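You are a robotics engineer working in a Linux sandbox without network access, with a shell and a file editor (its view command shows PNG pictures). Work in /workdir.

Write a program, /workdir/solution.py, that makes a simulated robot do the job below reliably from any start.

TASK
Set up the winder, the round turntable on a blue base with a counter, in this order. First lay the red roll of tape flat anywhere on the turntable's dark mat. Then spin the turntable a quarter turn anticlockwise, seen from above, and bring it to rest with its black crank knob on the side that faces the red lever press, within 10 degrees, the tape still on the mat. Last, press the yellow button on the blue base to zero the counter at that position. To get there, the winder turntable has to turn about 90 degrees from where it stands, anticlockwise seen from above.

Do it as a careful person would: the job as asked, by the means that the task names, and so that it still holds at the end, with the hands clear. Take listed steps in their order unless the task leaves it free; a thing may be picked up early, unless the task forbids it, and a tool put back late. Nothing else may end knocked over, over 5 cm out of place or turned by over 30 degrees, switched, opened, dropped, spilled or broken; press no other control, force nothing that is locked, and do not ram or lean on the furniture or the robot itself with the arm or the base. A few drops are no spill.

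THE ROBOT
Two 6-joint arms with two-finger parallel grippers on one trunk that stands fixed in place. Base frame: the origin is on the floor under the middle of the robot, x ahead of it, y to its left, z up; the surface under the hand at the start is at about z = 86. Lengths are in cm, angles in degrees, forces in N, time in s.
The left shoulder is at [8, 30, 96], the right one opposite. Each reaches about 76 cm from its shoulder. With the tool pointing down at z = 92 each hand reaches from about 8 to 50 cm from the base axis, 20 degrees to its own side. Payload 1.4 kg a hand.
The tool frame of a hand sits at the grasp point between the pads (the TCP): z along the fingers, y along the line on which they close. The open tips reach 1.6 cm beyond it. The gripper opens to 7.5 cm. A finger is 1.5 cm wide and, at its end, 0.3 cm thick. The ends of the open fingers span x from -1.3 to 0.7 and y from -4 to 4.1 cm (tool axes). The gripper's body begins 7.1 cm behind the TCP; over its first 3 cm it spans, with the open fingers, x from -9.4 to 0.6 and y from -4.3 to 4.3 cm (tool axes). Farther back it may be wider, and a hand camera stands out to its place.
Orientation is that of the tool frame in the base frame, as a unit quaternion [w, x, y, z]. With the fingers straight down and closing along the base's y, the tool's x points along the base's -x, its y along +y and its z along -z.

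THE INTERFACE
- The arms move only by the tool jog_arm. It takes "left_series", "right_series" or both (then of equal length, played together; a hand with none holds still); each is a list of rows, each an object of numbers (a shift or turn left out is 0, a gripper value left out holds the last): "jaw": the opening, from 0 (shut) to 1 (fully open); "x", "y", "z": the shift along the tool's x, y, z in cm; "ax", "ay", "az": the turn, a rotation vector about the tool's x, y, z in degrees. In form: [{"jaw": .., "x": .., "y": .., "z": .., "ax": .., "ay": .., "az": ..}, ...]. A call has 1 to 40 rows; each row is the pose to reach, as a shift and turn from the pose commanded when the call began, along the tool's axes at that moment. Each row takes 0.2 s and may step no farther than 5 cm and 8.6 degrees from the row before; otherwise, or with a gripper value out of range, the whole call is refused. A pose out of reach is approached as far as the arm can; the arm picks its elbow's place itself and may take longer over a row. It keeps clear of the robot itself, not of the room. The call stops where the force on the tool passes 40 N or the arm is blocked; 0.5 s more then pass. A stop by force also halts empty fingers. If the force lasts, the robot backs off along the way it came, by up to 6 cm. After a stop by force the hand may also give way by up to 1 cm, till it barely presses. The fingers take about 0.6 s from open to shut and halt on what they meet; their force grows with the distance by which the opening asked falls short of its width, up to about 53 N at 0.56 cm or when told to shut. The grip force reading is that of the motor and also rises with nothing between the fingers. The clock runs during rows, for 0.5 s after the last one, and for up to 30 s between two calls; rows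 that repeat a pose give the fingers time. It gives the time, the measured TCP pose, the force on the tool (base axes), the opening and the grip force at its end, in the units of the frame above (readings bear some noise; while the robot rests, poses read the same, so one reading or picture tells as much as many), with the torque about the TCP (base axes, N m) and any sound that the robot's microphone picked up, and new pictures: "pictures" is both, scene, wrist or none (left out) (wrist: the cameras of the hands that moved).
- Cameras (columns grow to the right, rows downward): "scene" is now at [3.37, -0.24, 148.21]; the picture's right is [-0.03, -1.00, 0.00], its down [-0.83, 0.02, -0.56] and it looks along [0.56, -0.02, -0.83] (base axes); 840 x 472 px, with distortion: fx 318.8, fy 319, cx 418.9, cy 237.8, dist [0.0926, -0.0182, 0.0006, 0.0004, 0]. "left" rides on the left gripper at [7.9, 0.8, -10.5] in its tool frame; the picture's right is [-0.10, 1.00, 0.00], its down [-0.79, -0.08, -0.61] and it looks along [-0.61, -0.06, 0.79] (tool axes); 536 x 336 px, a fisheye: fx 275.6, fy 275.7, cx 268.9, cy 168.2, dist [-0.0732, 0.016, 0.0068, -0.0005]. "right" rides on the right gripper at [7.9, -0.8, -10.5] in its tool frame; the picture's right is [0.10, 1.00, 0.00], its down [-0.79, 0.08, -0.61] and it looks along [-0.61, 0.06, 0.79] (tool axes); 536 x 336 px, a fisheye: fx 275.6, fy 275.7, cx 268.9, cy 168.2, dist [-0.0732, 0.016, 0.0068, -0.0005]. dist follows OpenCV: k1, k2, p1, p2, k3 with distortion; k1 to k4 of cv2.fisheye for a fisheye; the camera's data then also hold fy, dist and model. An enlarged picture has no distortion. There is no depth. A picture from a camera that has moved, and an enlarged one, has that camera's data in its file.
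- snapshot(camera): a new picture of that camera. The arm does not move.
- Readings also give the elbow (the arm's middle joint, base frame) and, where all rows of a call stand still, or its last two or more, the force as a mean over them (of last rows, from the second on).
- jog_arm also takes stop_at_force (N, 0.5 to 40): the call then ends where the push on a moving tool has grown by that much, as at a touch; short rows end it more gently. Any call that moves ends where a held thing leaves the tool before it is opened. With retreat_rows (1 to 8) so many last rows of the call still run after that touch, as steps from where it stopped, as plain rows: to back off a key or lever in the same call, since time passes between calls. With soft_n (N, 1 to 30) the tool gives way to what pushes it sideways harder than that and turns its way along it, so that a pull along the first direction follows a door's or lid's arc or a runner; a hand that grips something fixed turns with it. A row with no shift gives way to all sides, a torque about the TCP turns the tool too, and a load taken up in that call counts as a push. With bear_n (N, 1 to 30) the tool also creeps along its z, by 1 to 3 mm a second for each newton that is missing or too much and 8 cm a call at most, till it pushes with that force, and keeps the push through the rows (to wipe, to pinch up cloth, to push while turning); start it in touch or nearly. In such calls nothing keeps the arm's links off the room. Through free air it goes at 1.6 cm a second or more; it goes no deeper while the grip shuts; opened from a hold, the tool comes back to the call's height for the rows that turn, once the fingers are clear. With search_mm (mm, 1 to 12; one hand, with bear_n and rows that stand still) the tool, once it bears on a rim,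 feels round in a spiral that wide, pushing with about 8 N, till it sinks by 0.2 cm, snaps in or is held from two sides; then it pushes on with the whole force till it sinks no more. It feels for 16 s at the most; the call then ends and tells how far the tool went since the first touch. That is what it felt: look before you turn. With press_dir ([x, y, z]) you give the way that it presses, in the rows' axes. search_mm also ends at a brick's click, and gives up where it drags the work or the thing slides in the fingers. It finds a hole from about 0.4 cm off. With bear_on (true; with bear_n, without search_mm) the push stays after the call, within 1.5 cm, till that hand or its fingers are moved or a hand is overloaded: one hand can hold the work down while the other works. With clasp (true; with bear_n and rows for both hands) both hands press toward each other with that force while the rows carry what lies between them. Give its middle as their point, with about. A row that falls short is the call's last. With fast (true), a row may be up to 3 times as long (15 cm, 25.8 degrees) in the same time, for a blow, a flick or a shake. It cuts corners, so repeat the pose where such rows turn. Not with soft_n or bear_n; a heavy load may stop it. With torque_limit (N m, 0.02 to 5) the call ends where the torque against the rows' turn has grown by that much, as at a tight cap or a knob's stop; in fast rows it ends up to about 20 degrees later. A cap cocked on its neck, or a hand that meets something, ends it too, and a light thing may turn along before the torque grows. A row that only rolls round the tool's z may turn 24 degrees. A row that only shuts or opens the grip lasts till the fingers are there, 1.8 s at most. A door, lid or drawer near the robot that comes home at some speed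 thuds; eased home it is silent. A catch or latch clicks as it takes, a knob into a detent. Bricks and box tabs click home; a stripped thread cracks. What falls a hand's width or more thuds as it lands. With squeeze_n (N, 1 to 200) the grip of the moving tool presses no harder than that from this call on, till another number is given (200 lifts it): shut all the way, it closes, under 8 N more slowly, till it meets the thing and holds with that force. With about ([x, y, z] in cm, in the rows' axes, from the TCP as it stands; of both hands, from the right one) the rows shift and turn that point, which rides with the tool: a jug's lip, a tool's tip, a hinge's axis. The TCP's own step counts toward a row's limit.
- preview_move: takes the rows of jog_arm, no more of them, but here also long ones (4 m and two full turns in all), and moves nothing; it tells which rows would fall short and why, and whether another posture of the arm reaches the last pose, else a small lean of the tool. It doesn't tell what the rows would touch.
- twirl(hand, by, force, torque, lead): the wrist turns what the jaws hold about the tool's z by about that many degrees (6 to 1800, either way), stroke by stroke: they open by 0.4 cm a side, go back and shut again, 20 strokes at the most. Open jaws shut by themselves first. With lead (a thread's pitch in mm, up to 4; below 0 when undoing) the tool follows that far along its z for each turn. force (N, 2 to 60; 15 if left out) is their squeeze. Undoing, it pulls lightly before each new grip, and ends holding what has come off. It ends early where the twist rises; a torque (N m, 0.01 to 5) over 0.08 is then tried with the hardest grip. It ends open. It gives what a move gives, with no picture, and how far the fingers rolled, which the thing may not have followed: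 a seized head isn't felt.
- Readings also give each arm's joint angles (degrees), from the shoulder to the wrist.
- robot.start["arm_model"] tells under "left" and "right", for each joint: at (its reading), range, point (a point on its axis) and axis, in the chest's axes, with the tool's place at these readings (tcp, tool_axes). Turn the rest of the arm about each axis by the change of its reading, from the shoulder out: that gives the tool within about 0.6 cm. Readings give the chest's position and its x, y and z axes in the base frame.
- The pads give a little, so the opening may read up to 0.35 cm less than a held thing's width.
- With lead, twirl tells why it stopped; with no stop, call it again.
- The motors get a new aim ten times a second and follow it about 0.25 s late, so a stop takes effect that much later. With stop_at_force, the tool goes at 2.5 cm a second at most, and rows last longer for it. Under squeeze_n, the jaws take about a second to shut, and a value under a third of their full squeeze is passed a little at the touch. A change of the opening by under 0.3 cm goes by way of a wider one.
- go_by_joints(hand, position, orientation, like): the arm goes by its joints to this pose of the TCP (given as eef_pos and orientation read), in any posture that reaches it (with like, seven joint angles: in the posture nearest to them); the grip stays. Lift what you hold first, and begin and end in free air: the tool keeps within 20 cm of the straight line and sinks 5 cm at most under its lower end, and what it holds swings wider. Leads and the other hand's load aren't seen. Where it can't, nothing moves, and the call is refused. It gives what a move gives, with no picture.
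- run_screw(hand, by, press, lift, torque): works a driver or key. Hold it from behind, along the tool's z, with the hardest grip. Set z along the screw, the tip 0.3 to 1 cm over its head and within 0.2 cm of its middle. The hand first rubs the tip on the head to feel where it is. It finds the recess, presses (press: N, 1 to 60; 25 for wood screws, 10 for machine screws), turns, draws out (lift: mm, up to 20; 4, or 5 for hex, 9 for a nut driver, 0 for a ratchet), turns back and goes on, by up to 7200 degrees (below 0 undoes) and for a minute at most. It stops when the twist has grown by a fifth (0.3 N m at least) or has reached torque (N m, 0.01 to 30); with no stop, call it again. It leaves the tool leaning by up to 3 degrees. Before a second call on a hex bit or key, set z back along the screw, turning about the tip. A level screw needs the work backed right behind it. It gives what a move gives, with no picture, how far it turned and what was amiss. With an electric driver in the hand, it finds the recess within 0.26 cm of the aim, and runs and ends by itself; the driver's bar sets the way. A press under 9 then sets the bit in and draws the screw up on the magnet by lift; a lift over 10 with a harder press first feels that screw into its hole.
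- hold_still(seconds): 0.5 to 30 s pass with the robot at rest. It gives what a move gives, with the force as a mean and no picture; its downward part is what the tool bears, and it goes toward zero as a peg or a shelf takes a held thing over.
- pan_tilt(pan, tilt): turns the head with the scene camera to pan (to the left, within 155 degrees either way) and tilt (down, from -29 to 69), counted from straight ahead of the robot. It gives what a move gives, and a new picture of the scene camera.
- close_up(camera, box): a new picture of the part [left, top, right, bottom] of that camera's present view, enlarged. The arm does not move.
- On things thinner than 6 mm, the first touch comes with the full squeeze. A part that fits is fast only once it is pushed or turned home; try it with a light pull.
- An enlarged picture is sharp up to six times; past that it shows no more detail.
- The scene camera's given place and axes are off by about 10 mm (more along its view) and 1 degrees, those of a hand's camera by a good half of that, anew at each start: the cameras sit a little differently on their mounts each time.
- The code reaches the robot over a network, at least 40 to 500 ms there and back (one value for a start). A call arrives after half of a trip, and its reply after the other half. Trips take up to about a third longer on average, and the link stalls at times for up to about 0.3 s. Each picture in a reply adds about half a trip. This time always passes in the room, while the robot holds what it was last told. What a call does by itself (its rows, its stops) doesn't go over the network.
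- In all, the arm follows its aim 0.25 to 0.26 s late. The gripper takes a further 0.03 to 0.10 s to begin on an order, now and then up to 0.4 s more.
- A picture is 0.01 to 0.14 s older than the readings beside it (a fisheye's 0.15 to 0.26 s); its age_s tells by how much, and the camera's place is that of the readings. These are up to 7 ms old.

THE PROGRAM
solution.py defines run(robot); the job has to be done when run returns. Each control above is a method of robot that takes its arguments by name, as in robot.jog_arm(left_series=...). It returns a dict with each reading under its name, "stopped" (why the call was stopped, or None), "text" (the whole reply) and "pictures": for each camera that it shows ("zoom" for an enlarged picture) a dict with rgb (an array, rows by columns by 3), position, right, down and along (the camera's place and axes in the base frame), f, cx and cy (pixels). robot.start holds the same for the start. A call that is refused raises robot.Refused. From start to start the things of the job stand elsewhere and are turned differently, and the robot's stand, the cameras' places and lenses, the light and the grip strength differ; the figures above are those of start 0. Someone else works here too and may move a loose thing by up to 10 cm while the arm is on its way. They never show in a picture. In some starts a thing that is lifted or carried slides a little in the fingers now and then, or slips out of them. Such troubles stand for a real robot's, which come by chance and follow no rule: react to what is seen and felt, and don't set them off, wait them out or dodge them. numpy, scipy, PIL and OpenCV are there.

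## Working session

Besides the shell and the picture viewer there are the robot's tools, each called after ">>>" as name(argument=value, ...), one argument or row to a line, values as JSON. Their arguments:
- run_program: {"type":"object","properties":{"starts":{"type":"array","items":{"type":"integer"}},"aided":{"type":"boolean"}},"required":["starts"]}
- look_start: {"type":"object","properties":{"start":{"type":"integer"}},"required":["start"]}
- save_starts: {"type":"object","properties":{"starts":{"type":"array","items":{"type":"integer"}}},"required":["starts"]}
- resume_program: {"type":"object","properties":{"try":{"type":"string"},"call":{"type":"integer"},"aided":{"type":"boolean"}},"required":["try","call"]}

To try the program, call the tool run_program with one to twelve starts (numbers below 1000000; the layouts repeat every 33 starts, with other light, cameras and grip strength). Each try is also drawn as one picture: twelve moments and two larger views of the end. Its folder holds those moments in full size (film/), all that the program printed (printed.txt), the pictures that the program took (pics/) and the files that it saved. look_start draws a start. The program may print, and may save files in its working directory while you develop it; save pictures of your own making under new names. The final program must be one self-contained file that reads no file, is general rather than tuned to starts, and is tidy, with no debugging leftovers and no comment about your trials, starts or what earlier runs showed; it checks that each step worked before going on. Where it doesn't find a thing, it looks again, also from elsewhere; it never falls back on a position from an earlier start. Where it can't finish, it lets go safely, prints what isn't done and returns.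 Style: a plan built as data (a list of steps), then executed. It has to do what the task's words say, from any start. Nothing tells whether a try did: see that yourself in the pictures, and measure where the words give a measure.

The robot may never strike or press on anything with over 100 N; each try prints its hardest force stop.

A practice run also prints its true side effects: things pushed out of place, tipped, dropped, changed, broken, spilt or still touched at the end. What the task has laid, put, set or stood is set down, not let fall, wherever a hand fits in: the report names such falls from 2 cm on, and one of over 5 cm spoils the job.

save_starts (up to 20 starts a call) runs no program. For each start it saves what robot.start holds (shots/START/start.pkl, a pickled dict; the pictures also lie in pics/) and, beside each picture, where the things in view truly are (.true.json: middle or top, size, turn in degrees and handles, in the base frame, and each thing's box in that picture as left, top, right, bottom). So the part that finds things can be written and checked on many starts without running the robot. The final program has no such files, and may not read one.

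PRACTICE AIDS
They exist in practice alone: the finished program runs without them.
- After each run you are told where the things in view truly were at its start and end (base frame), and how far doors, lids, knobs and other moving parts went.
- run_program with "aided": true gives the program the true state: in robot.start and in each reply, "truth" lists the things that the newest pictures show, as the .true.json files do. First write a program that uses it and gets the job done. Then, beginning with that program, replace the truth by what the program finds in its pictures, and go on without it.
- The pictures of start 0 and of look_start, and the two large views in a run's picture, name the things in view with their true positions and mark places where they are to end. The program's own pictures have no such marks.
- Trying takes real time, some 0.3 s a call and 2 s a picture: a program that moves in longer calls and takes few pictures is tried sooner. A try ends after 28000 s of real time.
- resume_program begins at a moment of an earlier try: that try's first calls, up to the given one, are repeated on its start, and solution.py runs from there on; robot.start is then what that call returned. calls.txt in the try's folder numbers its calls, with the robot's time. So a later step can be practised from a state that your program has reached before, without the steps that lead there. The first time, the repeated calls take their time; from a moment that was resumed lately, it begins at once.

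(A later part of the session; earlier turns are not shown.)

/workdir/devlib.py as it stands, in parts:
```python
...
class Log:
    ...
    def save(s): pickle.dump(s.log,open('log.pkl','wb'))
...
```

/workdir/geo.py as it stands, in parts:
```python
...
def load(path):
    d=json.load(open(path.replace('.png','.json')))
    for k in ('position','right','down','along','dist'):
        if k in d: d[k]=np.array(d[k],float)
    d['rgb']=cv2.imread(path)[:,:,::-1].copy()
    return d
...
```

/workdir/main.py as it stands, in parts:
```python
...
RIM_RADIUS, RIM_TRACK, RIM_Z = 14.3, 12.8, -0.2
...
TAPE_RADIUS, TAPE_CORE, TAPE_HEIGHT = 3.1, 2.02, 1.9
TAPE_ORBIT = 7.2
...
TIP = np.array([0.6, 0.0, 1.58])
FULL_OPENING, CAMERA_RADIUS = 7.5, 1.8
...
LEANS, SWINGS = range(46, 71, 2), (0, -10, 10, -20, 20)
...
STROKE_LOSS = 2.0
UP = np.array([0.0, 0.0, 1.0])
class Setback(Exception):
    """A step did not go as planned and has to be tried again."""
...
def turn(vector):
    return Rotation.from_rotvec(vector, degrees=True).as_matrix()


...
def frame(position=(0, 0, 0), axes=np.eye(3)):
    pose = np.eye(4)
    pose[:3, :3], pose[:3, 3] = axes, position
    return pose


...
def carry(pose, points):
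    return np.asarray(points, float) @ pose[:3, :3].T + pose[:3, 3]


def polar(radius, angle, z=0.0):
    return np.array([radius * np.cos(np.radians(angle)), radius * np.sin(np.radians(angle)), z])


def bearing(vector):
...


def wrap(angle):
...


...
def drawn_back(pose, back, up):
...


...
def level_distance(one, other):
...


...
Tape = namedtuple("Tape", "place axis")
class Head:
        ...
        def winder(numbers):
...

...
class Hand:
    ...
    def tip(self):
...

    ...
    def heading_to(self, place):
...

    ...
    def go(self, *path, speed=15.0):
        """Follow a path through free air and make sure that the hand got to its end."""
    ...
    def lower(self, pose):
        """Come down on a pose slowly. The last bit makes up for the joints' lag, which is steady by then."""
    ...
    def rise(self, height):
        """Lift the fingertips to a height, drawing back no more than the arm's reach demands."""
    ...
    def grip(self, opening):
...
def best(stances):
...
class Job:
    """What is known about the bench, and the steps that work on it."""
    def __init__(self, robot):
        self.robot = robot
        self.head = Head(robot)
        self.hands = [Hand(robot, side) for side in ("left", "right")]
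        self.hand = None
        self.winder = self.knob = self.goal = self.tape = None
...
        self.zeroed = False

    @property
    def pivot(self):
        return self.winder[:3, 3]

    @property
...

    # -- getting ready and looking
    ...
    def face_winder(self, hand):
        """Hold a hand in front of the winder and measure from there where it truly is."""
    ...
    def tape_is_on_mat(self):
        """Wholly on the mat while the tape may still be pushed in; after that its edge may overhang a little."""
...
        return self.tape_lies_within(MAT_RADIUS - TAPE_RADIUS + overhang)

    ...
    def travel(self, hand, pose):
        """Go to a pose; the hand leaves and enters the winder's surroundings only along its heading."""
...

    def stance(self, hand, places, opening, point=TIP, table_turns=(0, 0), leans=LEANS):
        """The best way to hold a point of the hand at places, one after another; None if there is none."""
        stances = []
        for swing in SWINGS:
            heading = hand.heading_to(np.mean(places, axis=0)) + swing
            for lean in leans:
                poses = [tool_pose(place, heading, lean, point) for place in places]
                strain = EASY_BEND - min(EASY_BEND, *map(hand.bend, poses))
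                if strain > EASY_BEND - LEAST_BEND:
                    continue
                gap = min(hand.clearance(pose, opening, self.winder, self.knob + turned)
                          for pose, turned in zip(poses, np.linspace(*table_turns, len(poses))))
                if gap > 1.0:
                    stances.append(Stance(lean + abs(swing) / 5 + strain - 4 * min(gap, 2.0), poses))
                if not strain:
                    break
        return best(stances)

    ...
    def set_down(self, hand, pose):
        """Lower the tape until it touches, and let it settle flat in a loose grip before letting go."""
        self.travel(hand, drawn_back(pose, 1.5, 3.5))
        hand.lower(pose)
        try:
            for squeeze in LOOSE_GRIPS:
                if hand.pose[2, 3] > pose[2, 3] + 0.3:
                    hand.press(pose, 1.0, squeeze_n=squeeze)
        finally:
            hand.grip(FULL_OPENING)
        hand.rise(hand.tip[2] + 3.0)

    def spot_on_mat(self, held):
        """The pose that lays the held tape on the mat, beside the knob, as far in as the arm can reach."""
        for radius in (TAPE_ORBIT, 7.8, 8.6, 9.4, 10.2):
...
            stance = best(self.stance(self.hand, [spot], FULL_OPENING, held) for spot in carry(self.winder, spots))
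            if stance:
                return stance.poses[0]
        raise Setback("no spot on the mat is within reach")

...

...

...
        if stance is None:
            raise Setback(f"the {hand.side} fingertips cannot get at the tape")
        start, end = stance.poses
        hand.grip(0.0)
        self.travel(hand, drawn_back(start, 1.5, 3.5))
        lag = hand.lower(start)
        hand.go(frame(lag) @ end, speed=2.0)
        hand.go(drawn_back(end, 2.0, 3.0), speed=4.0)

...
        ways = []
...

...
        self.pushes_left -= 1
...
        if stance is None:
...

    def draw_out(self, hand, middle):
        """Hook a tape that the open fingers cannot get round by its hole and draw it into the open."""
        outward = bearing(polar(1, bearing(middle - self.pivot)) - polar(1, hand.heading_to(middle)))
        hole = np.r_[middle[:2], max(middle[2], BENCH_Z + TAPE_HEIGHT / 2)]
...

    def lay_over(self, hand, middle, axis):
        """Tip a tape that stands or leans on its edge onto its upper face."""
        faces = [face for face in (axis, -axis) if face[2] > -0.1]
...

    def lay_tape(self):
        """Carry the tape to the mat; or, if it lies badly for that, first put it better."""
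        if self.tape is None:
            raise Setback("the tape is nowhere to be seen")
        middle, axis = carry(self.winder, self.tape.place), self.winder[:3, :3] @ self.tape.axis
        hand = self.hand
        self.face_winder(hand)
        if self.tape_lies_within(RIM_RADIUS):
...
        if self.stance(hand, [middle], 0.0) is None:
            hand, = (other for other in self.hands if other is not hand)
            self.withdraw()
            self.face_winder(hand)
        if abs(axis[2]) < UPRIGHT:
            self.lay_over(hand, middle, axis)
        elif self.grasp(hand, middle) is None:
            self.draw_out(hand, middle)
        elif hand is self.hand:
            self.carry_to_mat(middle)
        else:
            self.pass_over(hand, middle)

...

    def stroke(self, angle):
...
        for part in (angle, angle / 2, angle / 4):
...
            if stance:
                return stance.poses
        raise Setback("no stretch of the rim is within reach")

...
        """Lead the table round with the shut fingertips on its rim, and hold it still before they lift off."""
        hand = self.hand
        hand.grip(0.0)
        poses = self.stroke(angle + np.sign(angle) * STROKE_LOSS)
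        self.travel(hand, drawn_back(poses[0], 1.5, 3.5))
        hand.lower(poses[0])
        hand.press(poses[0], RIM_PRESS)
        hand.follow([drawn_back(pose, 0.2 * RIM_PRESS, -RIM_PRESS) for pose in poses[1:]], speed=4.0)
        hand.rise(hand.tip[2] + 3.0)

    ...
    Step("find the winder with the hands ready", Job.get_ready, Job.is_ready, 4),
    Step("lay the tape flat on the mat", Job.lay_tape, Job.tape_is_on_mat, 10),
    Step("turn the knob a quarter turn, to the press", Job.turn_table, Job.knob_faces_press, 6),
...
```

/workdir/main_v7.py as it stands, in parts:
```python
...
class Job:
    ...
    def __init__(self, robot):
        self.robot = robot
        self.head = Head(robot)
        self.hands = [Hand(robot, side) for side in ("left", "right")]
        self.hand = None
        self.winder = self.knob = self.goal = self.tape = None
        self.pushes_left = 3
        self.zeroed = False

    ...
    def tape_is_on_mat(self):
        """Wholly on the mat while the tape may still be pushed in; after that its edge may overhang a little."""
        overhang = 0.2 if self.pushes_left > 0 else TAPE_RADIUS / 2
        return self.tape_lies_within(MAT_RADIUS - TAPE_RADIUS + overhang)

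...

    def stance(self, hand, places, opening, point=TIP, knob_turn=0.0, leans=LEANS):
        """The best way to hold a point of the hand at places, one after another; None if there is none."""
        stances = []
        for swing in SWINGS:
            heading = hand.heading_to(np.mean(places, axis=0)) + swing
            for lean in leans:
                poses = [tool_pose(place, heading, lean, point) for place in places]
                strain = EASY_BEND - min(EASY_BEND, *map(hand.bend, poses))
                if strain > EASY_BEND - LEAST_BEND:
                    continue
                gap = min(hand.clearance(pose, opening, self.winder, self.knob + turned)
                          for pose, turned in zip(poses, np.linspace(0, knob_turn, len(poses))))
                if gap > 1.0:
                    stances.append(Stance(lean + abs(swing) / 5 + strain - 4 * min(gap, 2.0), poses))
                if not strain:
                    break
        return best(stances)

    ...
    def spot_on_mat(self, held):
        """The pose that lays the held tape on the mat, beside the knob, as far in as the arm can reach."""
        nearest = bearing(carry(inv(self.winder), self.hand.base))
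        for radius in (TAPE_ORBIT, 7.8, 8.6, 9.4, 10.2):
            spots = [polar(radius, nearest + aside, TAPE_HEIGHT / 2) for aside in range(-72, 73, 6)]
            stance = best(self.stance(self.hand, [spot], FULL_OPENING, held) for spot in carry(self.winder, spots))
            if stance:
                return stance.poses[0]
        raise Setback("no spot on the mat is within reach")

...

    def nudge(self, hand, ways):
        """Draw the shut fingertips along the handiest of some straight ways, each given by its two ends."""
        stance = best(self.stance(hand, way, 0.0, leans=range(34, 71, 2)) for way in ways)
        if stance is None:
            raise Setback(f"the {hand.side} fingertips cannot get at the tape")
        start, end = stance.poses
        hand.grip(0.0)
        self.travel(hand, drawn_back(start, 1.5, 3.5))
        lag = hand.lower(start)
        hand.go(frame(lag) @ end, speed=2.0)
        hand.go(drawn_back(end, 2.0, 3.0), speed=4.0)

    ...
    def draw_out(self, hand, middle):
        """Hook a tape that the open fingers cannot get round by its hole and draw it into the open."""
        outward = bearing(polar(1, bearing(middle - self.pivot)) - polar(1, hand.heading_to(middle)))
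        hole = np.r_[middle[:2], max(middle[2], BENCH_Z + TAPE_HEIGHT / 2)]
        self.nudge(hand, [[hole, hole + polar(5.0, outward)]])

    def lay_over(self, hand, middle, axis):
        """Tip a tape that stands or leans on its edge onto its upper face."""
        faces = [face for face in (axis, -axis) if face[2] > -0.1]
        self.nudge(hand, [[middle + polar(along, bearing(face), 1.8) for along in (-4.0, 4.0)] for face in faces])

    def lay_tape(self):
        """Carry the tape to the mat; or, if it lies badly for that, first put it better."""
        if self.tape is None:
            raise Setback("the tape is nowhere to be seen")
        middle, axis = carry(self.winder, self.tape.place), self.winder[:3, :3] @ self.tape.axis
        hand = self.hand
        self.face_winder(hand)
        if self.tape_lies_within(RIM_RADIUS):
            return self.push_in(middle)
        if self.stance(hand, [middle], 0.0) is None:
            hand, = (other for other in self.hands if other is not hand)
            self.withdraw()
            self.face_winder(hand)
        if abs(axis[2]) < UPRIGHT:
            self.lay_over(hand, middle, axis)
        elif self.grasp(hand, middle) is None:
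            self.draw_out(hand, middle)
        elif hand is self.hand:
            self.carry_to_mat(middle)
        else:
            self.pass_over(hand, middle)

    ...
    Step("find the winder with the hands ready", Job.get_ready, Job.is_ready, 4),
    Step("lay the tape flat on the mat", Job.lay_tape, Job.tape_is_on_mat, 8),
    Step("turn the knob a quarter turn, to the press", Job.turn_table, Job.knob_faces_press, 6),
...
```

View /workdir/m113.png

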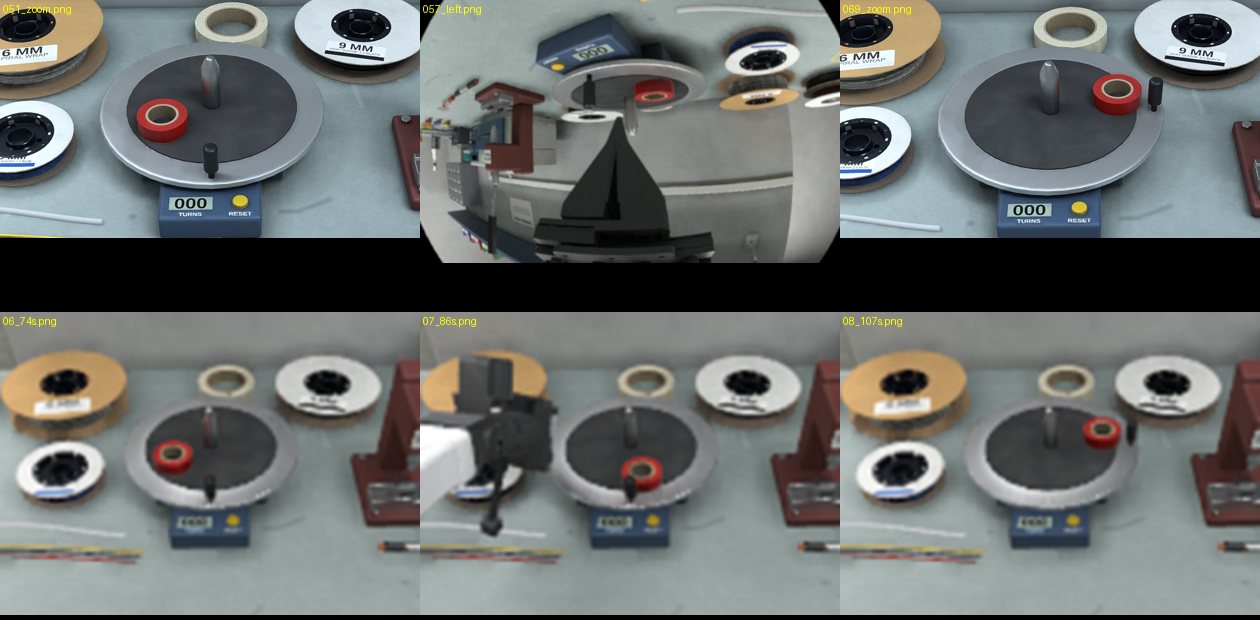

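```bash
cd /workdir && cp main.py main_v7.py && python3 - <<'E'
s=open('main.py').read()
def rep(a,b):
    global s
    assert s.count(a)==1,a; s=s.replace(a,b)
rep('''        self.pushes_left = 3
''','''        self.pushes_left, self.slack = 4, 0.2
''')
rep('''        overhang = 0.2 if self.pushes_left > 0 else TAPE_RADIUS / 2
''','''        overhang = self.slack if self.pushes_left > 0 else TAPE_RADIUS / 2
''')
rep('''    def pivot(self):
        return self.winder[:3, 3]
''','''    def pivot(self):
        return self.winder[:3, 3]

    @property
    def near_side(self):
        """The bearing of the working arm in the winder's frame."""
        return bearing(carry(inv(self.winder), self.hand.base))
''')
rep('''point=TIP, knob_turn=0.0, leans=LEANS):''','''point=TIP, table_turns=(0, 0), leans=LEANS):''')
rep('''np.linspace(0, knob_turn, len(poses))''','''np.linspace(*table_turns, len(poses))''')
rep('''        nearest = bearing(carry(inv(self.winder), self.hand.base))
        for radius in (TAPE_ORBIT, 7.8, 8.6, 9.4, 10.2):
            spots = [polar(radius, nearest + aside, TAPE_HEIGHT / 2) for aside in range(-72, 73, 6)]
''','''        for radius in (TAPE_ORBIT, 7.8, 8.6, 9.4, 10.2):
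            spots = [polar(radius, self.near_side + aside, TAPE_HEIGHT / 2) for aside in range(-72, 73, 6)]
''')
a=s.index('    def nudge(self, hand, ways):'); b=s.index('    def draw_out(self')
s=s[:a]+'''    def handiest(self, hand, ways, turned=0.0):
        """The best stance of the shut fingertips on one of some straight ways, each given by its two ends."""
        return best(self.stance(hand, way, 0.0, table_turns=(turned, turned), leans=range(34, 71, 2)) for way in ways)

    def nudge(self, hand, stance):
        """Draw the shut fingertips from a stance's first pose to its second."""
        if stance is None:
            raise Setback(f"the {hand.side} fingertips cannot get at the tape")
        start, end = stance.poses
        hand.grip(0.0)
        self.travel(hand, drawn_back(start, 1.5, 3.5))
        lag = hand.lower(start)
        hand.go(frame(lag) @ end, speed=2.0)
        hand.go(drawn_back(end, 2.0, 3.0), speed=4.0)

    def inward_push(self, turned):
        """The stance that pushes the tape towards the spindle once the table has turned by an angle, or None."""
        middle = carry(self.winder @ frame(axes=turn(turned * UP)), self.tape.place)
        ways = []
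        for aside in (0, -20, 20, -40, 40):
            ahead, beside, _ = polar(level_distance(middle, self.pivot), aside)
            direction = bearing(self.pivot - middle) + aside
            if abs(beside) < TAPE_ORBIT and abs(wrap(direction - self.hand.heading_to(middle))) < 80:
                ways.append([middle + polar(along - TAPE_RADIUS - 0.4, direction, 0.5 - TAPE_HEIGHT / 2)
                             for along in (-1.5, ahead - np.sqrt(TAPE_ORBIT ** 2 - beside ** 2))])
        return self.handiest(self.hand, ways, turned)

    def push_in(self):
        """Slide a tape that overhangs the mat's edge inwards; if it is out of reach, first turn it nearer."""
        self.pushes_left -= 1
        stance = self.inward_push(0.0)
        if stance is None:
            angles = [wrap(self.near_side + aside - bearing(self.tape.place)) for aside in range(-40, 41, 20)]
            for angle in sorted(angles, key=abs):
                if self.inward_push(angle):
                    return self.lead_table(angle)
        self.nudge(self.hand, stance)

'''+s[b:]
rep('''        self.nudge(hand, [[hole, hole + polar(5.0, outward)]])
''','''        self.nudge(hand, self.handiest(hand, [[hole, hole + polar(5.0, outward)]]))
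''')
rep('''        self.nudge(hand, [[middle + polar(along, bearing(face), 1.8) for along in (-4.0, 4.0)] for face in faces])
''','''        ways = [[middle + polar(along, bearing(face), 1.8) for along in (-4.0, 4.0)] for face in faces]
        self.nudge(hand, self.handiest(hand, ways))
''')
rep('''            return self.push_in(middle)
''','''            return self.push_in()
''')
a=s.index('    def stroke(self, angle):'); b=s.index('        self.travel(hand, drawn_back(poses[0], 1.5, 3.5))')
s=s[:a]+'''    def stroke(self, angle):
        """Poses that draw the fingertips along the rim, clear of the tape, through an angle or a part of it."""
        for part in (angle, angle / 2, angle / 4):
            arcs = [[polar(RIM_TRACK, self.near_side + aside + along, RIM_Z) for along in np.linspace(-part, part, 7) / 2]
                    for aside in (0, -8, 8, -16, 16, -30, 30)]
            stance = best(self.stance(self.hand, carry(self.winder, arc), 0.0, table_turns=(0, part))
                          for arc in arcs if level_distance(arc[0], self.tape.place) > TAPE_RADIUS + 1.3)
            if stance:
                return stance.poses
        raise Setback("no stretch of the rim is within reach")

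    def lead_table(self, angle):
        """Lead the table round with the shut fingertips on its rim, and hold it still before they lift off."""
        hand = self.hand
        hand.grip(0.0)
        poses = self.stroke(angle + np.sign(angle) * STROKE_LOSS)
'''+s[b:]
rep('''        hand.rise(hand.tip[2] + 3.0)

    # -- the button
''','''        hand.rise(hand.tip[2] + 3.0)

    def turn_table(self):
        """Bring the knob to its goal. From here on a borderline reading of the tape must not undo the turn."""
        self.slack = 0.5
        self.face_winder(self.hand)
        self.lead_table(wrap(self.goal - self.knob))

    # -- the button
''')
rep('''            arcs = [[polar(RIM_TRACK, self.near_side + aside + along, RIM_Z) for along in np.linspace(-part, part, 7) / 2]
                    for aside in (0, -8, 8, -16, 16, -30, 30)]
''','''            bearings = self.near_side + part * np.linspace(-0.5, 0.5, 7)
            arcs = [[polar(RIM_TRACK, at + aside, RIM_Z) for at in bearings] for aside in (0, -8, 8, -16, 16, -30, 30)]
''')
rep('Job.tape_is_on_mat, 8)','Job.tape_is_on_mat, 10)')
open('main.py','w').write(s)
E
awk 'length>120{print FILENAME": "FNR": "length}' main.py
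cat > t21.py <<'E'
# offline: for tapes overhanging anywhere, is there a push or a turn that leads to one?
import pickle,time,numpy as np,main as M
from multiprocessing import Pool
class R: start=pickle.load(open('shots/0/start.pkl','rb'))
def one(a):
    piv,knob=a; j=M.Job(R); j.winder=M.frame([*piv,91.3]); j.hand=min(j.hands,key=lambda h:M.norm(j.pivot-h.base)); out=[]; worst=0
    for r in (8.7,10.5):
        row=[]
        for b in range(0,360,30):
            j.knob=knob; j.tape=M.Tape(M.polar(r,b,0.95),M.UP)
            if M.norm(M.polar(13.2,knob,0.95)-j.tape.place)<3.9: row.append('   .'); continue
            res=[]
            j.lead_table=lambda an:res.append('%4d'%an if j.stroke(an) else ''); j.nudge=lambda h,s:res.append('   P' if s else '   X')
            t=time.process_time()
            try: j.push_in()
            except M.Setback: res.append('   S')
            worst=max(worst,time.process_time()-t); row.append(res[0])
        out.append('%s k%d r%4.1f '%(piv,knob,r)+' '.join(row))
    return '\n'.join(out)+'  %.1fs'%worst
if __name__=='__main__':
    for o in Pool(4).map(one,[(p,k) for p in [(77,-17),(82,-12),(77,3),(77,13)] for k in (180,270)]): print(o)
E
python3 t21.py
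python3 - <<'E'
import glob,re,numpy as np
d=[]
for f in glob.glob('/workdir/runs/029*/notes.txt')+glob.glob('/workdir/runs/03[038]*/notes.txt'):
    L=[l for l in open(f) if l.startswith('inspect')]
    r=[float(re.search(r'\] (\d+\.\d) \[',l.split('tape')[1]).group(1)) for l in L]
    d.append(round(r[-2]-r[-3],1))
print('radius after - before the turn',sorted(d))
E
```

```text
(77, -17) k180 r 8.7 -129  120   90   60    P    P   -9    P    P    P  -69  -99
(77, -17) k180 r10.5 -129  120   90   60    P    P    .    P    P    P  -69  -99  1.6s
(77, -17) k270 r 8.7 -129  120   90   60    P    P    P    P    P    P  -69  -99
(77, -17) k270 r10.5 -129  120   90   60    P    P    P    P    P    .  -69  -99  1.5s
(82, -12) k180 r 8.7 -126  123   93   63   33    P   -6    P    P  -36  -66  -96
(82, -12) k180 r10.5 -126  123   93   63   33    P    .    P    P  -36  -66  -96  1.7s
(82, -12) k270 r 8.7 -126  123   93   63   33    P    P    P    P  -36  -66  -96
(82, -12) k270 r10.5 -126  123   93   63   33    P    P    P    P    .  -66  -96  1.9s
(77, 3) k180 r 8.7  119   89   59    P    P    P    P    P  -40  -70 -100 -130
(77, 3) k180 r10.5  119   89   59    P    P    P    .    P  -40  -70 -100 -130  1.8s
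(77, 3) k270 r 8.7  119   89   59    P    P    P    P    P  -40  -70 -100 -130
(77, 3) k270 r10.5  119   89   59    P    P    P    P    P  -40    . -100 -130  1.7s
(77, 13) k180 r 8.7  126   96   66    P    P    P    6    P  -33  -63  -93 -123
(77, 13) k180 r10.5  126   96   66    P    P    P    .    P  -33  -63  -93 -123  1.7s
(77, 13) k270 r 8.7  126   96   66    P    P    P    P    P  -33  -63  -93 -123
(77, 13) k270 r10.5  126   96   66    P    P    P    P    P  -33    .  -93 -123  1.8s
radius after - before the turn [-0.5, -0.5, -0.4, -0.4, -0.4, -0.4, -0.3, -0.3, -0.2, -0.2, -0.2, -0.2, -0.2, -0.2, -0.2, -0.1, -0.1, -0.1, 0.0, 0.0, 0.0, 0.0, 0.0, 0.1, 0.1, 0.1, 0.2, 0.2, 0.2, 0.2, 1.2]
```

```bash
cd /workdir && sed -i 's/^_trace(Job, .stroke.*/&\n_trace(Job, "push_in", lambda s, a, r: (s.pushes_left,))/' devtail.py && cat main.py devtail.py > solution.py && cat > overhang.py <<'E'


# ---- dev staging: lay the tape overhanging and let it pass until the table has been turned
def _spot(self, held):
    for radius in (10.0,):
        spots = [polar(radius, self.near_side + aside, TAPE_HEIGHT / 2) for aside in range(-72, 73, 6)]
        return best(self.stance(self.hand, [spot], FULL_OPENING, held) for spot in carry(self.winder, spots)).poses[0]
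Job.spot_on_mat = _spot
_init = Job.__init__
def _init2(self, robot):
    _init(self, robot); self.slack = 3.5
Job.__init__ = _init2
E
```

```text
(no output)
```

>>> resume_program(
  try="038_start113",
  call=53,
)

```text
start 113: the program ran to its end; ended at 263 s after 69 calls; force stops 0; side effects: none; picture: runs/039_start113/film.png
truly, at the start (base frame, cm): insulating tape middle [43.0, 7.0, 86.9], turned -78.0 degrees; winder mat top [77.0, 3.0, 91.3], turned -90.0 degrees; winder turntable middle [76.8, 3.0, 91.0], turned to 0.0 degrees (shut 0.0, open 360.0); counter reset button middle [60.9, -0.5, 89.7], slid to -0.0 (shut 0.0, open 0.3); red cut wire middle [57.3, 30.5, 86.2]; test splice middle [57.7, -28.3, 86.8], turned -94.0 degrees; black cut wire middle [58.2, 29.8, 86.2]; yellow cut wire middle [59.1, 29.1, 86.2]; test splice middle [57.7, -43.3, 86.8], turned -89.0 degrees; cut length of spiral wrap middle [62.9, 30.5, 86.3]; press ram middle [66.5, -27.0, 101.5], slid to -0.0 (shut 0.0, open 3.8); blue cut heat-shrink sleeve middle [61.3, 56.5, 86.4]; red cut heat-shrink sleeve middle [59.0, 58.5, 86.4]; black cut heat-shrink sleeve middle [56.7, 60.5, 86.4]; blue tubing reel middle [74.5, 28.0, 87.4], turned -90.0 degrees; press lever middle [66.8, -30.6, 114.0], turned to -0.0 degrees (shut 0.0, open 70.0)
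truly, at the end (base frame, cm): insulating tape middle [77.1, -4.4, 92.3], turned 18.0 degrees; winder mat top [77.0, 3.0, 91.3], turned 0.0 degrees; winder turntable middle [77.0, 2.8, 91.0], turned to 89.7 degrees (shut 0.0, open 360.0); counter reset button middle [60.9, -0.5, 89.7], slid to -0.0 (shut 0.0, open 0.3); test splice middle [57.7, -28.3, 86.8], turned -94.0 degrees; test splice middle [57.7, -43.3, 86.8], turned -89.0 degrees; red cut wire middle [57.3, 30.5, 86.2]; black cut wire middle [58.2, 29.8, 86.2]; yellow cut wire middle [59.1, 29.1, 86.2]; press ram middle [66.5, -27.0, 101.5], slid to -0.0 (shut 0.0, open 3.8); cut length of spiral wrap middle [62.9, 30.5, 86.3]; press lever middle [66.8, -30.6, 114.0], turned to -0.0 degrees (shut 0.0, open 70.0)
truly, parts that move: winder turntable turns from 0 (shut) to 360 (open) degrees: 0 at the start, -32.2 to 93.7 on the way, 89.7 at the end; counter reset button slides from 0 (shut) to 3 (open) mm: -0 at the start, -0 to 3 on the way, -0 at the end; press ram slides from 0 (shut) to 38 (open) mm: -0 at the start, -0 to -0 on the way, -0 at the end; press lever turns from 0 (shut) to 70 (open) degrees: -0 at the start, -0 to -0 on the way, -0 at the end
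Done.
```

```bash
cd /workdir && grep -E '^(inspect|stroke|push_in)' runs/039_*/notes.txt | cut -c1-170; cat main.py devtail.py overhang.py > solution.py
```

```text
inspect (array([78.43,  4.21, 91.3 ]), 0.5) knob 269.7 [0.93] tape [ 1.67 -8.55  0.99] [-0.01 -0.    1.  ] 8.7 [1. 1.] (0.6s)
stroke -123.1 [67.79 -3.95 92.29] head -19.6 lean 66.0 from -138.5 to 98.3 (0.5s)
push_in 3 (1.4s)
inspect (array([78.43,  4.21, 91.3 ]), 0.5) knob 150.1 [0.96] tape [-8.53  2.72  1.18] [-0.01 -0.    1.  ] 9.0 [1. 1.] (0.5s)
push_in 2 (0.3s)
inspect (array([78.43,  4.21, 91.3 ]), 0.5) knob 150.2 [0.89] tape [-6.65  3.56  1.1 ] [-0.01 -0.    1.  ] 7.5 [0.92 1.  ] (0.5s)
stroke 121.8 [75.19 17.23 92.29] head -19.6 lean 66.0 from 99.0 to -139.2 (0.6s)
inspect (array([78.43,  4.21, 91.3 ]), 0.5) knob 269.9 [0.96] tape [-0.11 -7.4   1.14] [-0.01 -0.    1.  ] 7.4 [1. 1.] (0.5s)
inspect (array([78.43,  4.21, 91.3 ]), 0.5) knob 269.9 [0.96] tape [-0.09 -7.41  1.12] [-0.01 -0.    1.  ] 7.4 [1. 1.] (0.5s)
```

>>> run_program(
  starts=[104,105,106,114],
)

```text
start 104: the program ran to its end; ended at 236 s after 105 calls; force stops 0; side effects: none; picture: runs/040_start104/film.png
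truly, at the start (base frame, cm): insulating tape middle [51.5, 14.4, 86.9], turned 157.0 degrees; winder mat top [77.0, -17.0, 91.3], turned -90.0 degrees; winder turntable middle [76.8, -17.0, 91.0], turned to 0.0 degrees (shut 0.0, open 360.0); counter reset button middle [60.9, -20.5, 89.7], slid to -0.0 (shut 0.0, open 0.3); test splice middle [57.7, -31.5, 86.8], turned -94.0 degrees; black cut heat-shrink sleeve middle [56.7, 40.5, 86.4]; red cut heat-shrink sleeve middle [59.0, 38.5, 86.4]; blue cut heat-shrink sleeve middle [61.3, 36.5, 86.4]; test splice middle [57.7, -46.5, 86.8], turned -89.0 degrees; red cut wire middle [57.3, 10.5, 86.2]; black cut wire middle [58.2, 9.8, 86.2]; yellow cut wire middle [59.1, 9.1, 86.2]; cut length of spiral wrap middle [62.9, 10.5, 86.3]; press ram middle [66.5, -47.0, 101.5], slid to -0.0 (shut 0.0, open 3.8); blue tubing reel middle [74.5, 8.0, 87.4], turned -90.0 degrees; press lever middle [66.8, -50.6, 114.0], turned to -0.0 degrees (shut 0.0, open 70.0)
truly, at the end (base frame, cm): insulating tape middle [81.9, -22.6, 92.3], turned -155.0 degrees; winder mat top [77.0, -17.0, 91.3], turned -1.0 degrees; winder turntable middle [77.0, -17.2, 91.0], turned to 89.1 degrees (shut 0.0, open 360.0); counter reset button middle [60.9, -20.5, 89.7], slid to -0.0 (shut 0.0, open 0.3); black cut heat-shrink sleeve middle [56.7, 40.5, 86.4]; test splice middle [57.7, -31.5, 86.8], turned -94.0 degrees; red cut heat-shrink sleeve middle [59.0, 38.5, 86.4]; test splice middle [57.7, -46.5, 86.8], turned -89.0 degrees; blue cut heat-shrink sleeve middle [61.3, 36.5, 86.4]; press ram middle [66.5, -47.0, 101.5], slid to -0.0 (shut 0.0, open 3.8); red cut wire middle [57.3, 10.5, 86.2]; press lever middle [66.8, -50.6, 114.0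], turned to -0.0 degrees (shut 0.0, open 70.0)
truly, parts that move: winder turntable turns from 0 (shut) to 360 (open) degrees: 0 at the start, -3.6 to 92.8 on the way, 89.1 at the end; counter reset button slides from 0 (shut) to 3 (open) mm: -0 at the start, -0 to 3 on the way, -0 at the end; press ram slides from 0 (shut) to 38 (open) mm: -0 at the start, -0 to -0 on the way, -0 at the end; press lever turns from 0 (shut) to 70 (open) degrees: -0 at the start, -0 to -0 on the way, -0 at the end
Done.

start 105: the program ran to its end; ended at 264 s after 107 calls; force stops 0; side effects: none; picture: runs/040_start105/film.png
truly, at the start (base frame, cm): insulating tape middle [43.4, 10.7, 86.9], turned -30.0 degrees; winder mat top [82.0, -12.0, 91.3], turned -90.0 degrees; winder turntable middle [81.8, -12.0, 91.0], turned to 0.0 degrees (shut 0.0, open 360.0); counter reset button middle [65.9, -15.5, 89.7], slid to -0.0 (shut 0.0, open 0.3); test splice middle [62.7, -34.0, 86.8], turned -94.0 degrees; black cut heat-shrink sleeve middle [61.7, 45.5, 86.4]; red cut wire middle [62.3, 15.5, 86.2]; red cut heat-shrink sleeve middle [64.0, 43.5, 86.4]; black cut wire middle [63.2, 14.8, 86.2]; blue cut heat-shrink sleeve middle [66.3, 41.5, 86.4]; yellow cut wire middle [64.1, 14.1, 86.2]; test splice middle [62.7, -49.0, 86.8], turned -89.0 degrees; cut length of spiral wrap middle [67.9, 15.5, 86.3]; press ram middle [71.5, -42.0, 101.5], slid to -0.0 (shut 0.0, open 3.8); blue tubing reel middle [79.5, 13.0, 87.4], turned -90.0 degrees; press lever middle [71.8, -45.6, 114.0], turned to -0.0 degrees (shut 0.0, open 70.0)
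truly, at the end (base frame, cm): insulating tape middle [86.4, -17.2, 92.3], turned 36.0 degrees; winder mat top [82.0, -12.0, 91.3], turned -2.0 degrees; winder turntable middle [82.0, -12.2, 91.0], turned to 88.4 degrees (shut 0.0, open 360.0); counter reset button middle [65.9, -15.5, 89.7], slid to -0.0 (shut 0.0, open 0.3); black cut heat-shrink sleeve middle [61.7, 45.5, 86.4]; test splice middle [62.7, -34.0, 86.8], turned -94.0 degrees; red cut heat-shrink sleeve middle [64.0, 43.5, 86.4]; test splice middle [62.7, -49.0, 86.8], turned -89.0 degrees; blue cut heat-shrink sleeve middle [66.3, 41.5, 86.4]; red cut wire middle [62.3, 15.5, 86.2]
truly, parts that move: winder turntable turns from 0 (shut) to 360 (open) degrees: 0 at the start, -2.5 to 90.8 on the way, 88.4 at the end; counter reset button slides from 0 (shut) to 3 (open) mm: -0 at the start, -0 to 3 on the way, -0 at the end; press ram slides from 0 (shut) to 38 (open) mm: -0 at the start, -0 to -0 on the way, -0 at the end; press lever turns from 0 (shut) to 70 (open) degrees: -0 at the start, -0 to -0 on the way, -0 at the end
Done.

start 106: the program ran to its end; ended at 142 s after 68 calls; force stops 0; side effects: none; picture: runs/040_start106/film.png
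truly, at the start (base frame, cm): insulating tape middle [34.4, 6.5, 86.9], turned 77.0 degrees; winder mat top [77.0, 3.0, 91.3], turned -90.0 degrees; winder turntable middle [76.8, 3.0, 91.0], turned to 0.0 degrees (shut 0.0, open 360.0); counter reset button middle [60.9, -0.5, 89.7], slid to -0.0 (shut 0.0, open 0.3); red cut wire middle [57.3, 30.5, 86.2]; black cut wire middle [58.2, 29.8, 86.2]; test splice middle [57.7, -25.6, 86.8], turned -94.0 degrees; yellow cut wire middle [59.1, 29.1, 86.2]; test splice middle [57.7, -40.6, 86.8], turned -89.0 degrees; cut length of spiral wrap middle [62.9, 30.5, 86.3]; press ram middle [66.5, -27.0, 101.5], slid to -0.0 (shut 0.0, open 3.8); blue cut heat-shrink sleeve middle [61.3, 56.5, 86.4]; red cut heat-shrink sleeve middle [59.0, 58.5, 86.4]; blue tubing reel middle [74.5, 28.0, 87.4], turned -90.0 degrees; black cut heat-shrink sleeve middle [56.7, 60.5, 86.4]; press lever middle [66.8, -30.6, 114.0], turned to -0.0 degrees (shut 0.0, open 70.0)
truly, at the end (base frame, cm): insulating tape middle [78.7, -3.4, 92.3], turned -169.0 degrees; winder mat top [77.0, 3.0, 91.3], turned -2.0 degrees; winder turntable middle [77.0, 2.8, 91.0], turned to 87.7 degrees (shut 0.0, open 360.0); counter reset button middle [60.9, -0.5, 89.7], slid to -0.0 (shut 0.0, open 0.3); red cut wire middle [57.3, 30.5, 86.2]; test splice middle [57.7, -40.6, 86.8], turned -89.0 degrees; black cut wire middle [58.2, 29.8, 86.2]; test splice middle [57.7, -25.6, 86.8], turned -94.0 degrees; yellow cut wire middle [59.1, 29.1, 86.2]; cut length of spiral wrap middle [62.9, 30.5, 86.3]; press ram middle [66.5, -27.0, 101.5], slid to -0.0 (shut 0.0, open 3.8); press lever middle [66.8, -30.6, 114.0], turned to -0.0 degrees (shut 0.0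, open 70.0); black cut heat-shrink sleeve middle [56.7, 60.5, 86.4]; red cut heat-shrink sleeve middle [59.0, 58.5, 86.4]; blue cut heat-shrink sleeve middle [61.3, 56.5, 86.4]
truly, parts that move: winder turntable turns from 0 (shut) to 360 (open) degrees: 0 at the start, -5.9 to 88.5 on the way, 87.7 at the end; counter reset button slides from 0 (shut) to 3 (open) mm: -0 at the start, -0 to 3 on the way, -0 at the end; press ram slides from 0 (shut) to 38 (open) mm: -0 at the start, -0 to -0 on the way, -0 at the end; press lever turns from 0 (shut) to 70 (open) degrees: -0 at the start, -0 to -0 on the way, -0 at the end
Done.

start 114: the program ran to its end; ended at 164 s after 80 calls; force stops 0; side effects: none; picture: runs/040_start114/film.png
truly, at the start (base frame, cm): insulating tape middle [54.9, 12.2, 86.9], turned 109.0 degrees; winder mat top [77.0, 13.0, 91.3], turned -90.0 degrees; winder turntable middle [76.8, 13.0, 91.0], turned to 0.0 degrees (shut 0.0, open 360.0); counter reset button middle [60.9, 9.5, 89.7], slid to -0.0 (shut 0.0, open 0.3); test splice middle [57.7, -36.9, 86.8], turned -89.0 degrees; test splice middle [57.7, -21.9, 86.8], turned -94.0 degrees; red cut wire middle [57.3, 40.5, 86.2]; black cut wire middle [58.2, 39.8, 86.2]; yellow cut wire middle [59.1, 39.1, 86.2]; cut length of spiral wrap middle [62.9, 40.5, 86.3]; press ram middle [66.5, -17.0, 101.5], slid to -0.0 (shut 0.0, open 3.8); blue tubing reel middle [74.5, 38.0, 87.4], turned -90.0 degrees; press lever middle [66.8, -20.6, 114.0], turned to -0.0 degrees (shut 0.0, open 70.0); blue cut heat-shrink sleeve middle [61.3, 66.5, 86.4]; red cut heat-shrink sleeve middle [59.0, 68.5, 86.4]; black cut heat-shrink sleeve middle [56.7, 70.5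, 86.4]
truly, at the end (base frame, cm): insulating tape middle [70.4, 8.9, 92.3], turned -139.0 degrees; winder mat top [77.0, 13.0, 91.3], turned -1.0 degrees; winder turntable middle [77.0, 12.8, 91.0], turned to 89.3 degrees (shut 0.0, open 360.0); counter reset button middle [60.9, 9.5, 89.7], slid to -0.0 (shut 0.0, open 0.3); test splice middle [57.7, -36.9, 86.8], turned -89.0 degrees; red cut wire middle [57.3, 40.5, 86.2]; black cut wire middle [58.2, 39.8, 86.2]; test splice middle [57.7, -21.9, 86.8], turned -94.0 degrees; yellow cut wire middle [59.1, 39.1, 86.2]; cut length of spiral wrap middle [62.9, 40.5, 86.3]; press ram middle [66.5, -17.0, 101.5], slid to -0.0 (shut 0.0, open 3.8); press lever middle [66.8, -20.6, 114.0], turned to -0.0 degrees (shut 0.0, open 70.0)
truly, parts that move: winder turntable turns from 0 (shut) to 360 (open) degrees: 0 at the start, -4 to 89.4 on the way, 89.3 at the end; counter reset button slides from 0 (shut) to 3 (open) mm: -0 at the start, -0 to 3 on the way, -0 at the end; press ram slides from 0 (shut) to 38 (open) mm: -0 at the start, -0 to -0 on the way, -0 at the end; press lever turns from 0 (shut) to 70 (open) degrees: -0 at the start, -0 to -0 on the way, -0 at the end; oven tray slides from 0 (shut) to 165 (open) mm: 0 at the start, 0 to 0 on the way, 0 at the end
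Done.
```

```bash
cd /workdir && cp main.py solution.py; for d in runs/040_*; do echo $d; grep -E '^(inspect|stroke|push_in)' $d/notes.txt | sed -E 's/\(array.*\) knob/knob/' | cut -c1-110; done
```

```text
runs/040_start104
inspect knob 180.0 [0.93] tape [-25.25  31.64  -4.47] [0. 0. 1.] 40.5 [1. 1.] (1.1s)
inspect knob 180.0 [0.96] tape [-6.74 -7.24  1.18] [-0.01 -0.    1.  ] 9.9 [1. 1.] (0.5s)
stroke 92.0 [66.35 -9.5  92.63] head 10.5 lean 46.0 from 144.1 to -123.9 (1.0s)
inspect knob 269.3 [0.83] tape [ 7.   -6.53  1.16] [-0.  0.  1.] 9.6 [1. 1.] (0.8s)
stroke -88.9 [ 69.4  -27.41  92.63] head 10.5 lean 46.0 from -125.4 to 145.7 (1.0s)
push_in 3 (1.2s)
inspect knob 183.9 [0.96] tape [-6.2  -7.68  1.15] [-0.01 -0.    1.  ] 9.9 [1. 1.] (0.6s)
push_in 2 (0.3s)
inspect knob 183.9 [0.94] tape [-5.37 -5.26  1.17] [-0.01 -0.    1.  ] 7.5 [1. 1.] (0.5s)
stroke 88.1 [66.1  -9.86 92.63] head 10.5 lean 46.0 from 146.1 to -125.8 (1.0s)
inspect knob 269.1 [0.81] tape [ 4.69 -5.52  1.13] [-0.01  0.    1.  ] 7.2 [1. 1.] (0.8s)
inspect knob 269.1 [0.79] tape [ 4.67 -5.51  1.15] [-0.  0.  1.] 7.2 [1. 1.] (0.8s)
runs/040_start105
inspect knob 179.9 [0.92] tape [-38.24  22.95  -4.85] [ 0.01 -0.01  1.  ] 44.6 [1. 1.] (0.9s)
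inspect knob 180.1 [0.94] tape [-6.99 -6.44  1.14] [-0.01  0.    1.  ] 9.5 [1. 1.] (0.6s)
stroke 91.9 [71.99 -4.74 92.33] head 13.5 lean 64.0 from 146.6 to -121.5 (0.5s)
inspect knob 268.0 [0.87] tape [ 6.08 -7.01  1.12] [-0.01  0.    1.  ] 9.3 [1. 1.] (0.5s)
stroke -80.4 [ 75.29 -21.9   92.41] head 13.5 lean 60.0 from -127.3 to 152.4 (0.9s)
push_in 3 (1.3s)
inspect knob 188.1 [0.95] tape [-5.97 -7.35  1.1 ] [-0.01  0.    1.  ] 9.5 [1. 1.] (0.5s)
push_in 2 (0.3s)
inspect knob 188.1 [0.93] tape [-4.69 -5.14  1.22] [-0.01  0.    1.  ] 7.0 [1. 1.] (0.6s)
stroke 83.9 [71.58 -5.5  92.37] head 13.5 lean 62.0 from 150.6 to -125.5 (0.8s)
inspect knob 268.6 [0.87] tape [ 4.29 -5.18  1.08] [-0.01  0.    1.  ] 6.7 [1. 1.] (0.5s)
inspect knob 268.6 [0.87] tape [ 4.29 -5.18  1.08] [-0.01  0.    1.  ] 6.7 [1. 1.] (0.5s)
runs/040_start106
inspect knob 180.0 [0.96] tape [-42.37   3.65  -4.77] [-0.  0.  1.] 42.5 [1. 1.] (1.2s)
inspect knob 179.7 [0.94] tape [-6.93  6.02  1.13] [-0.01 -0.    1.  ] 9.2 [1. 1.] (0.6s)
stroke 92.3 [71.9  14.75 92.55] head -20.9 lean 52.0 from 113.3 to -154.4 (1.0s)
inspect knob 267.9 [0.94] tape [ 1.33 -6.37  1.27] [-0. -0.  1.] 6.5 [1. 1.] (0.8s)
inspect knob 267.9 [0.96] tape [ 1.34 -6.37  1.26] [-0. -0.  1.] 6.5 [1. 1.] (0.9s)
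runs/040_start114
inspect knob 180.0 [0.93] tape [-21.73  -0.65  -4.59] [-0.02  0.    1.  ] 21.7 [1. 1.] (1.1s)
inspect knob 179.4 [0.92] tape [-5.84  7.65  1.13] [-0.01 -0.    1.  ] 9.6 [1. 1.] (0.6s)
stroke 92.5 [73.87 25.89 92.51] head -10.3 lean 54.0 from 104.5 to -162.9 (0.6s)
inspect knob 269.5 [0.94] tape [-7.97 -5.65  1.18] [-0.01 -0.    1.  ] 9.8 [1. 1.] (0.9s)
push_in 3 (0.3s)
inspect knob 269.6 [0.94] tape [-6.82 -4.12  1.12] [-0.01 -0.    1.  ] 8.0 [1. 1.] (0.6s)
inspect knob 269.6 [0.94] tape [-6.82 -4.12  1.13] [-0.01 -0.    1.  ] 8.0 [1. 1.] (0.6s)
```

```bash
cd /workdir && ls runs/040_start106/film | tr '\n' ' '; echo; grep -A12 -m1 '^stroke' runs/040_start106/notes.txt | cut -c1-110 | head -9; python3 - <<'E'
from PIL import Image, ImageDraw
import glob
R='/workdir/runs/040_start106/'
fs=[f for f in sorted(glob.glob(R+'film/*.png')) if 60<int(f.split('_')[-1][:-5])<120]
W=Image.new('RGB',(315*4,228),'black')
for i,n in enumerate(fs[:4]):
    im=Image.open(n).convert('RGB').crop((220,110,400,240)).resize((315,228),Image.LANCZOS); ImageDraw.Draw(im).text((3,3),n.split('/')[-1],fill='yellow'); W.paste(im,(315*i,0))
W.save('/workdir/m106.png')
E
```

```text
00_0s.png 01_10s.png 02_23s.png 03_35s.png 04_49s.png 05_60s.png 06_76s.png 07_92s.png 08_109s.png 09_116s.png 10_141s.png 11_142s.png 
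stroke 92.3 [71.9  14.75 92.55] head -20.9 lean 52.0 from 113.3 to -154.4 (1.0s)
  #45 85.6 l 14 [69.86, 15.28, 96.79] F [-9.5, 1.9, -2.2] w 0.07 el 46.3 
  #46 87.6 l 7 [70.62, 14.91, 94.18] F [-14.3, 3.0, -2.7] w 0.07 el 44.0 
  #47 89.8 l 8 [71.45, 14.76, 93.36] F [-15.1, 2.3, -2.2] w 0.07 el 41.8 
lower [71.9  14.75 92.55] head -20.9 lean 52.0 miss [0.31 0.13 0.73] tip [73.04 14.56 91.84] (0.0s)
  #48 91.8 l 7 [72.17, 14.85, 93.31] F [7.8, -1.6, 2.9] w 0.07 el 49.3 
press tip [73.91 14.64 91.81] aim [72.35 14.58 89.1 ] (0.0s)
  #49 99.5 l 35 [65.19, -2.48, 93.35] F [-7.2, 4.9, 1.1] w 0.07 el 51.1 
  #50 102.3 l 11 [65.2, -2.42, 97.54] F [-2.4, 1.8, -1.2] w 0.07 el 41.2 
```

View /workdir/m106.png

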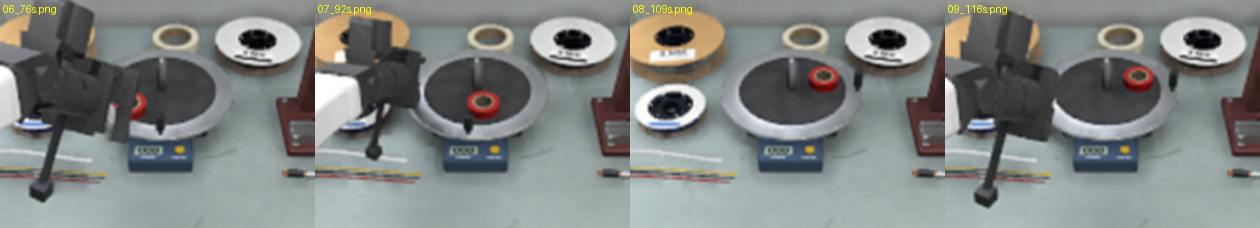

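```bash
cd /workdir && cp main.py main_v8.py && cp main.py solution.py && awk 'length>120' solution.py | wc -l && python3 - <<'E'
import ast,collections
t=ast.parse(open('/workdir/solution.py').read())
loads=collections.Counter(); stores=set()
for n in ast.walk(t):
    if isinstance(n,ast.Name): (loads.update([n.id]) if isinstance(n.ctx,ast.Load) else stores.add(n.id))
    elif isinstance(n,ast.Attribute): (loads.update([n.attr]) if isinstance(n.ctx,ast.Load) else stores.add(n.attr))
    elif isinstance(n,(ast.FunctionDef,ast.ClassDef)): stores.add(n.name)
    elif isinstance(n,ast.alias): stores.add((n.asname or n.name).split('.')[0])
print('unused:',sorted(s for s in stores if not loads[s]))
E
grep -c -E 'pickle|notes|open\(' solution.py
```

```text
0
unused: ['_', '__init__', 'run']
0
```

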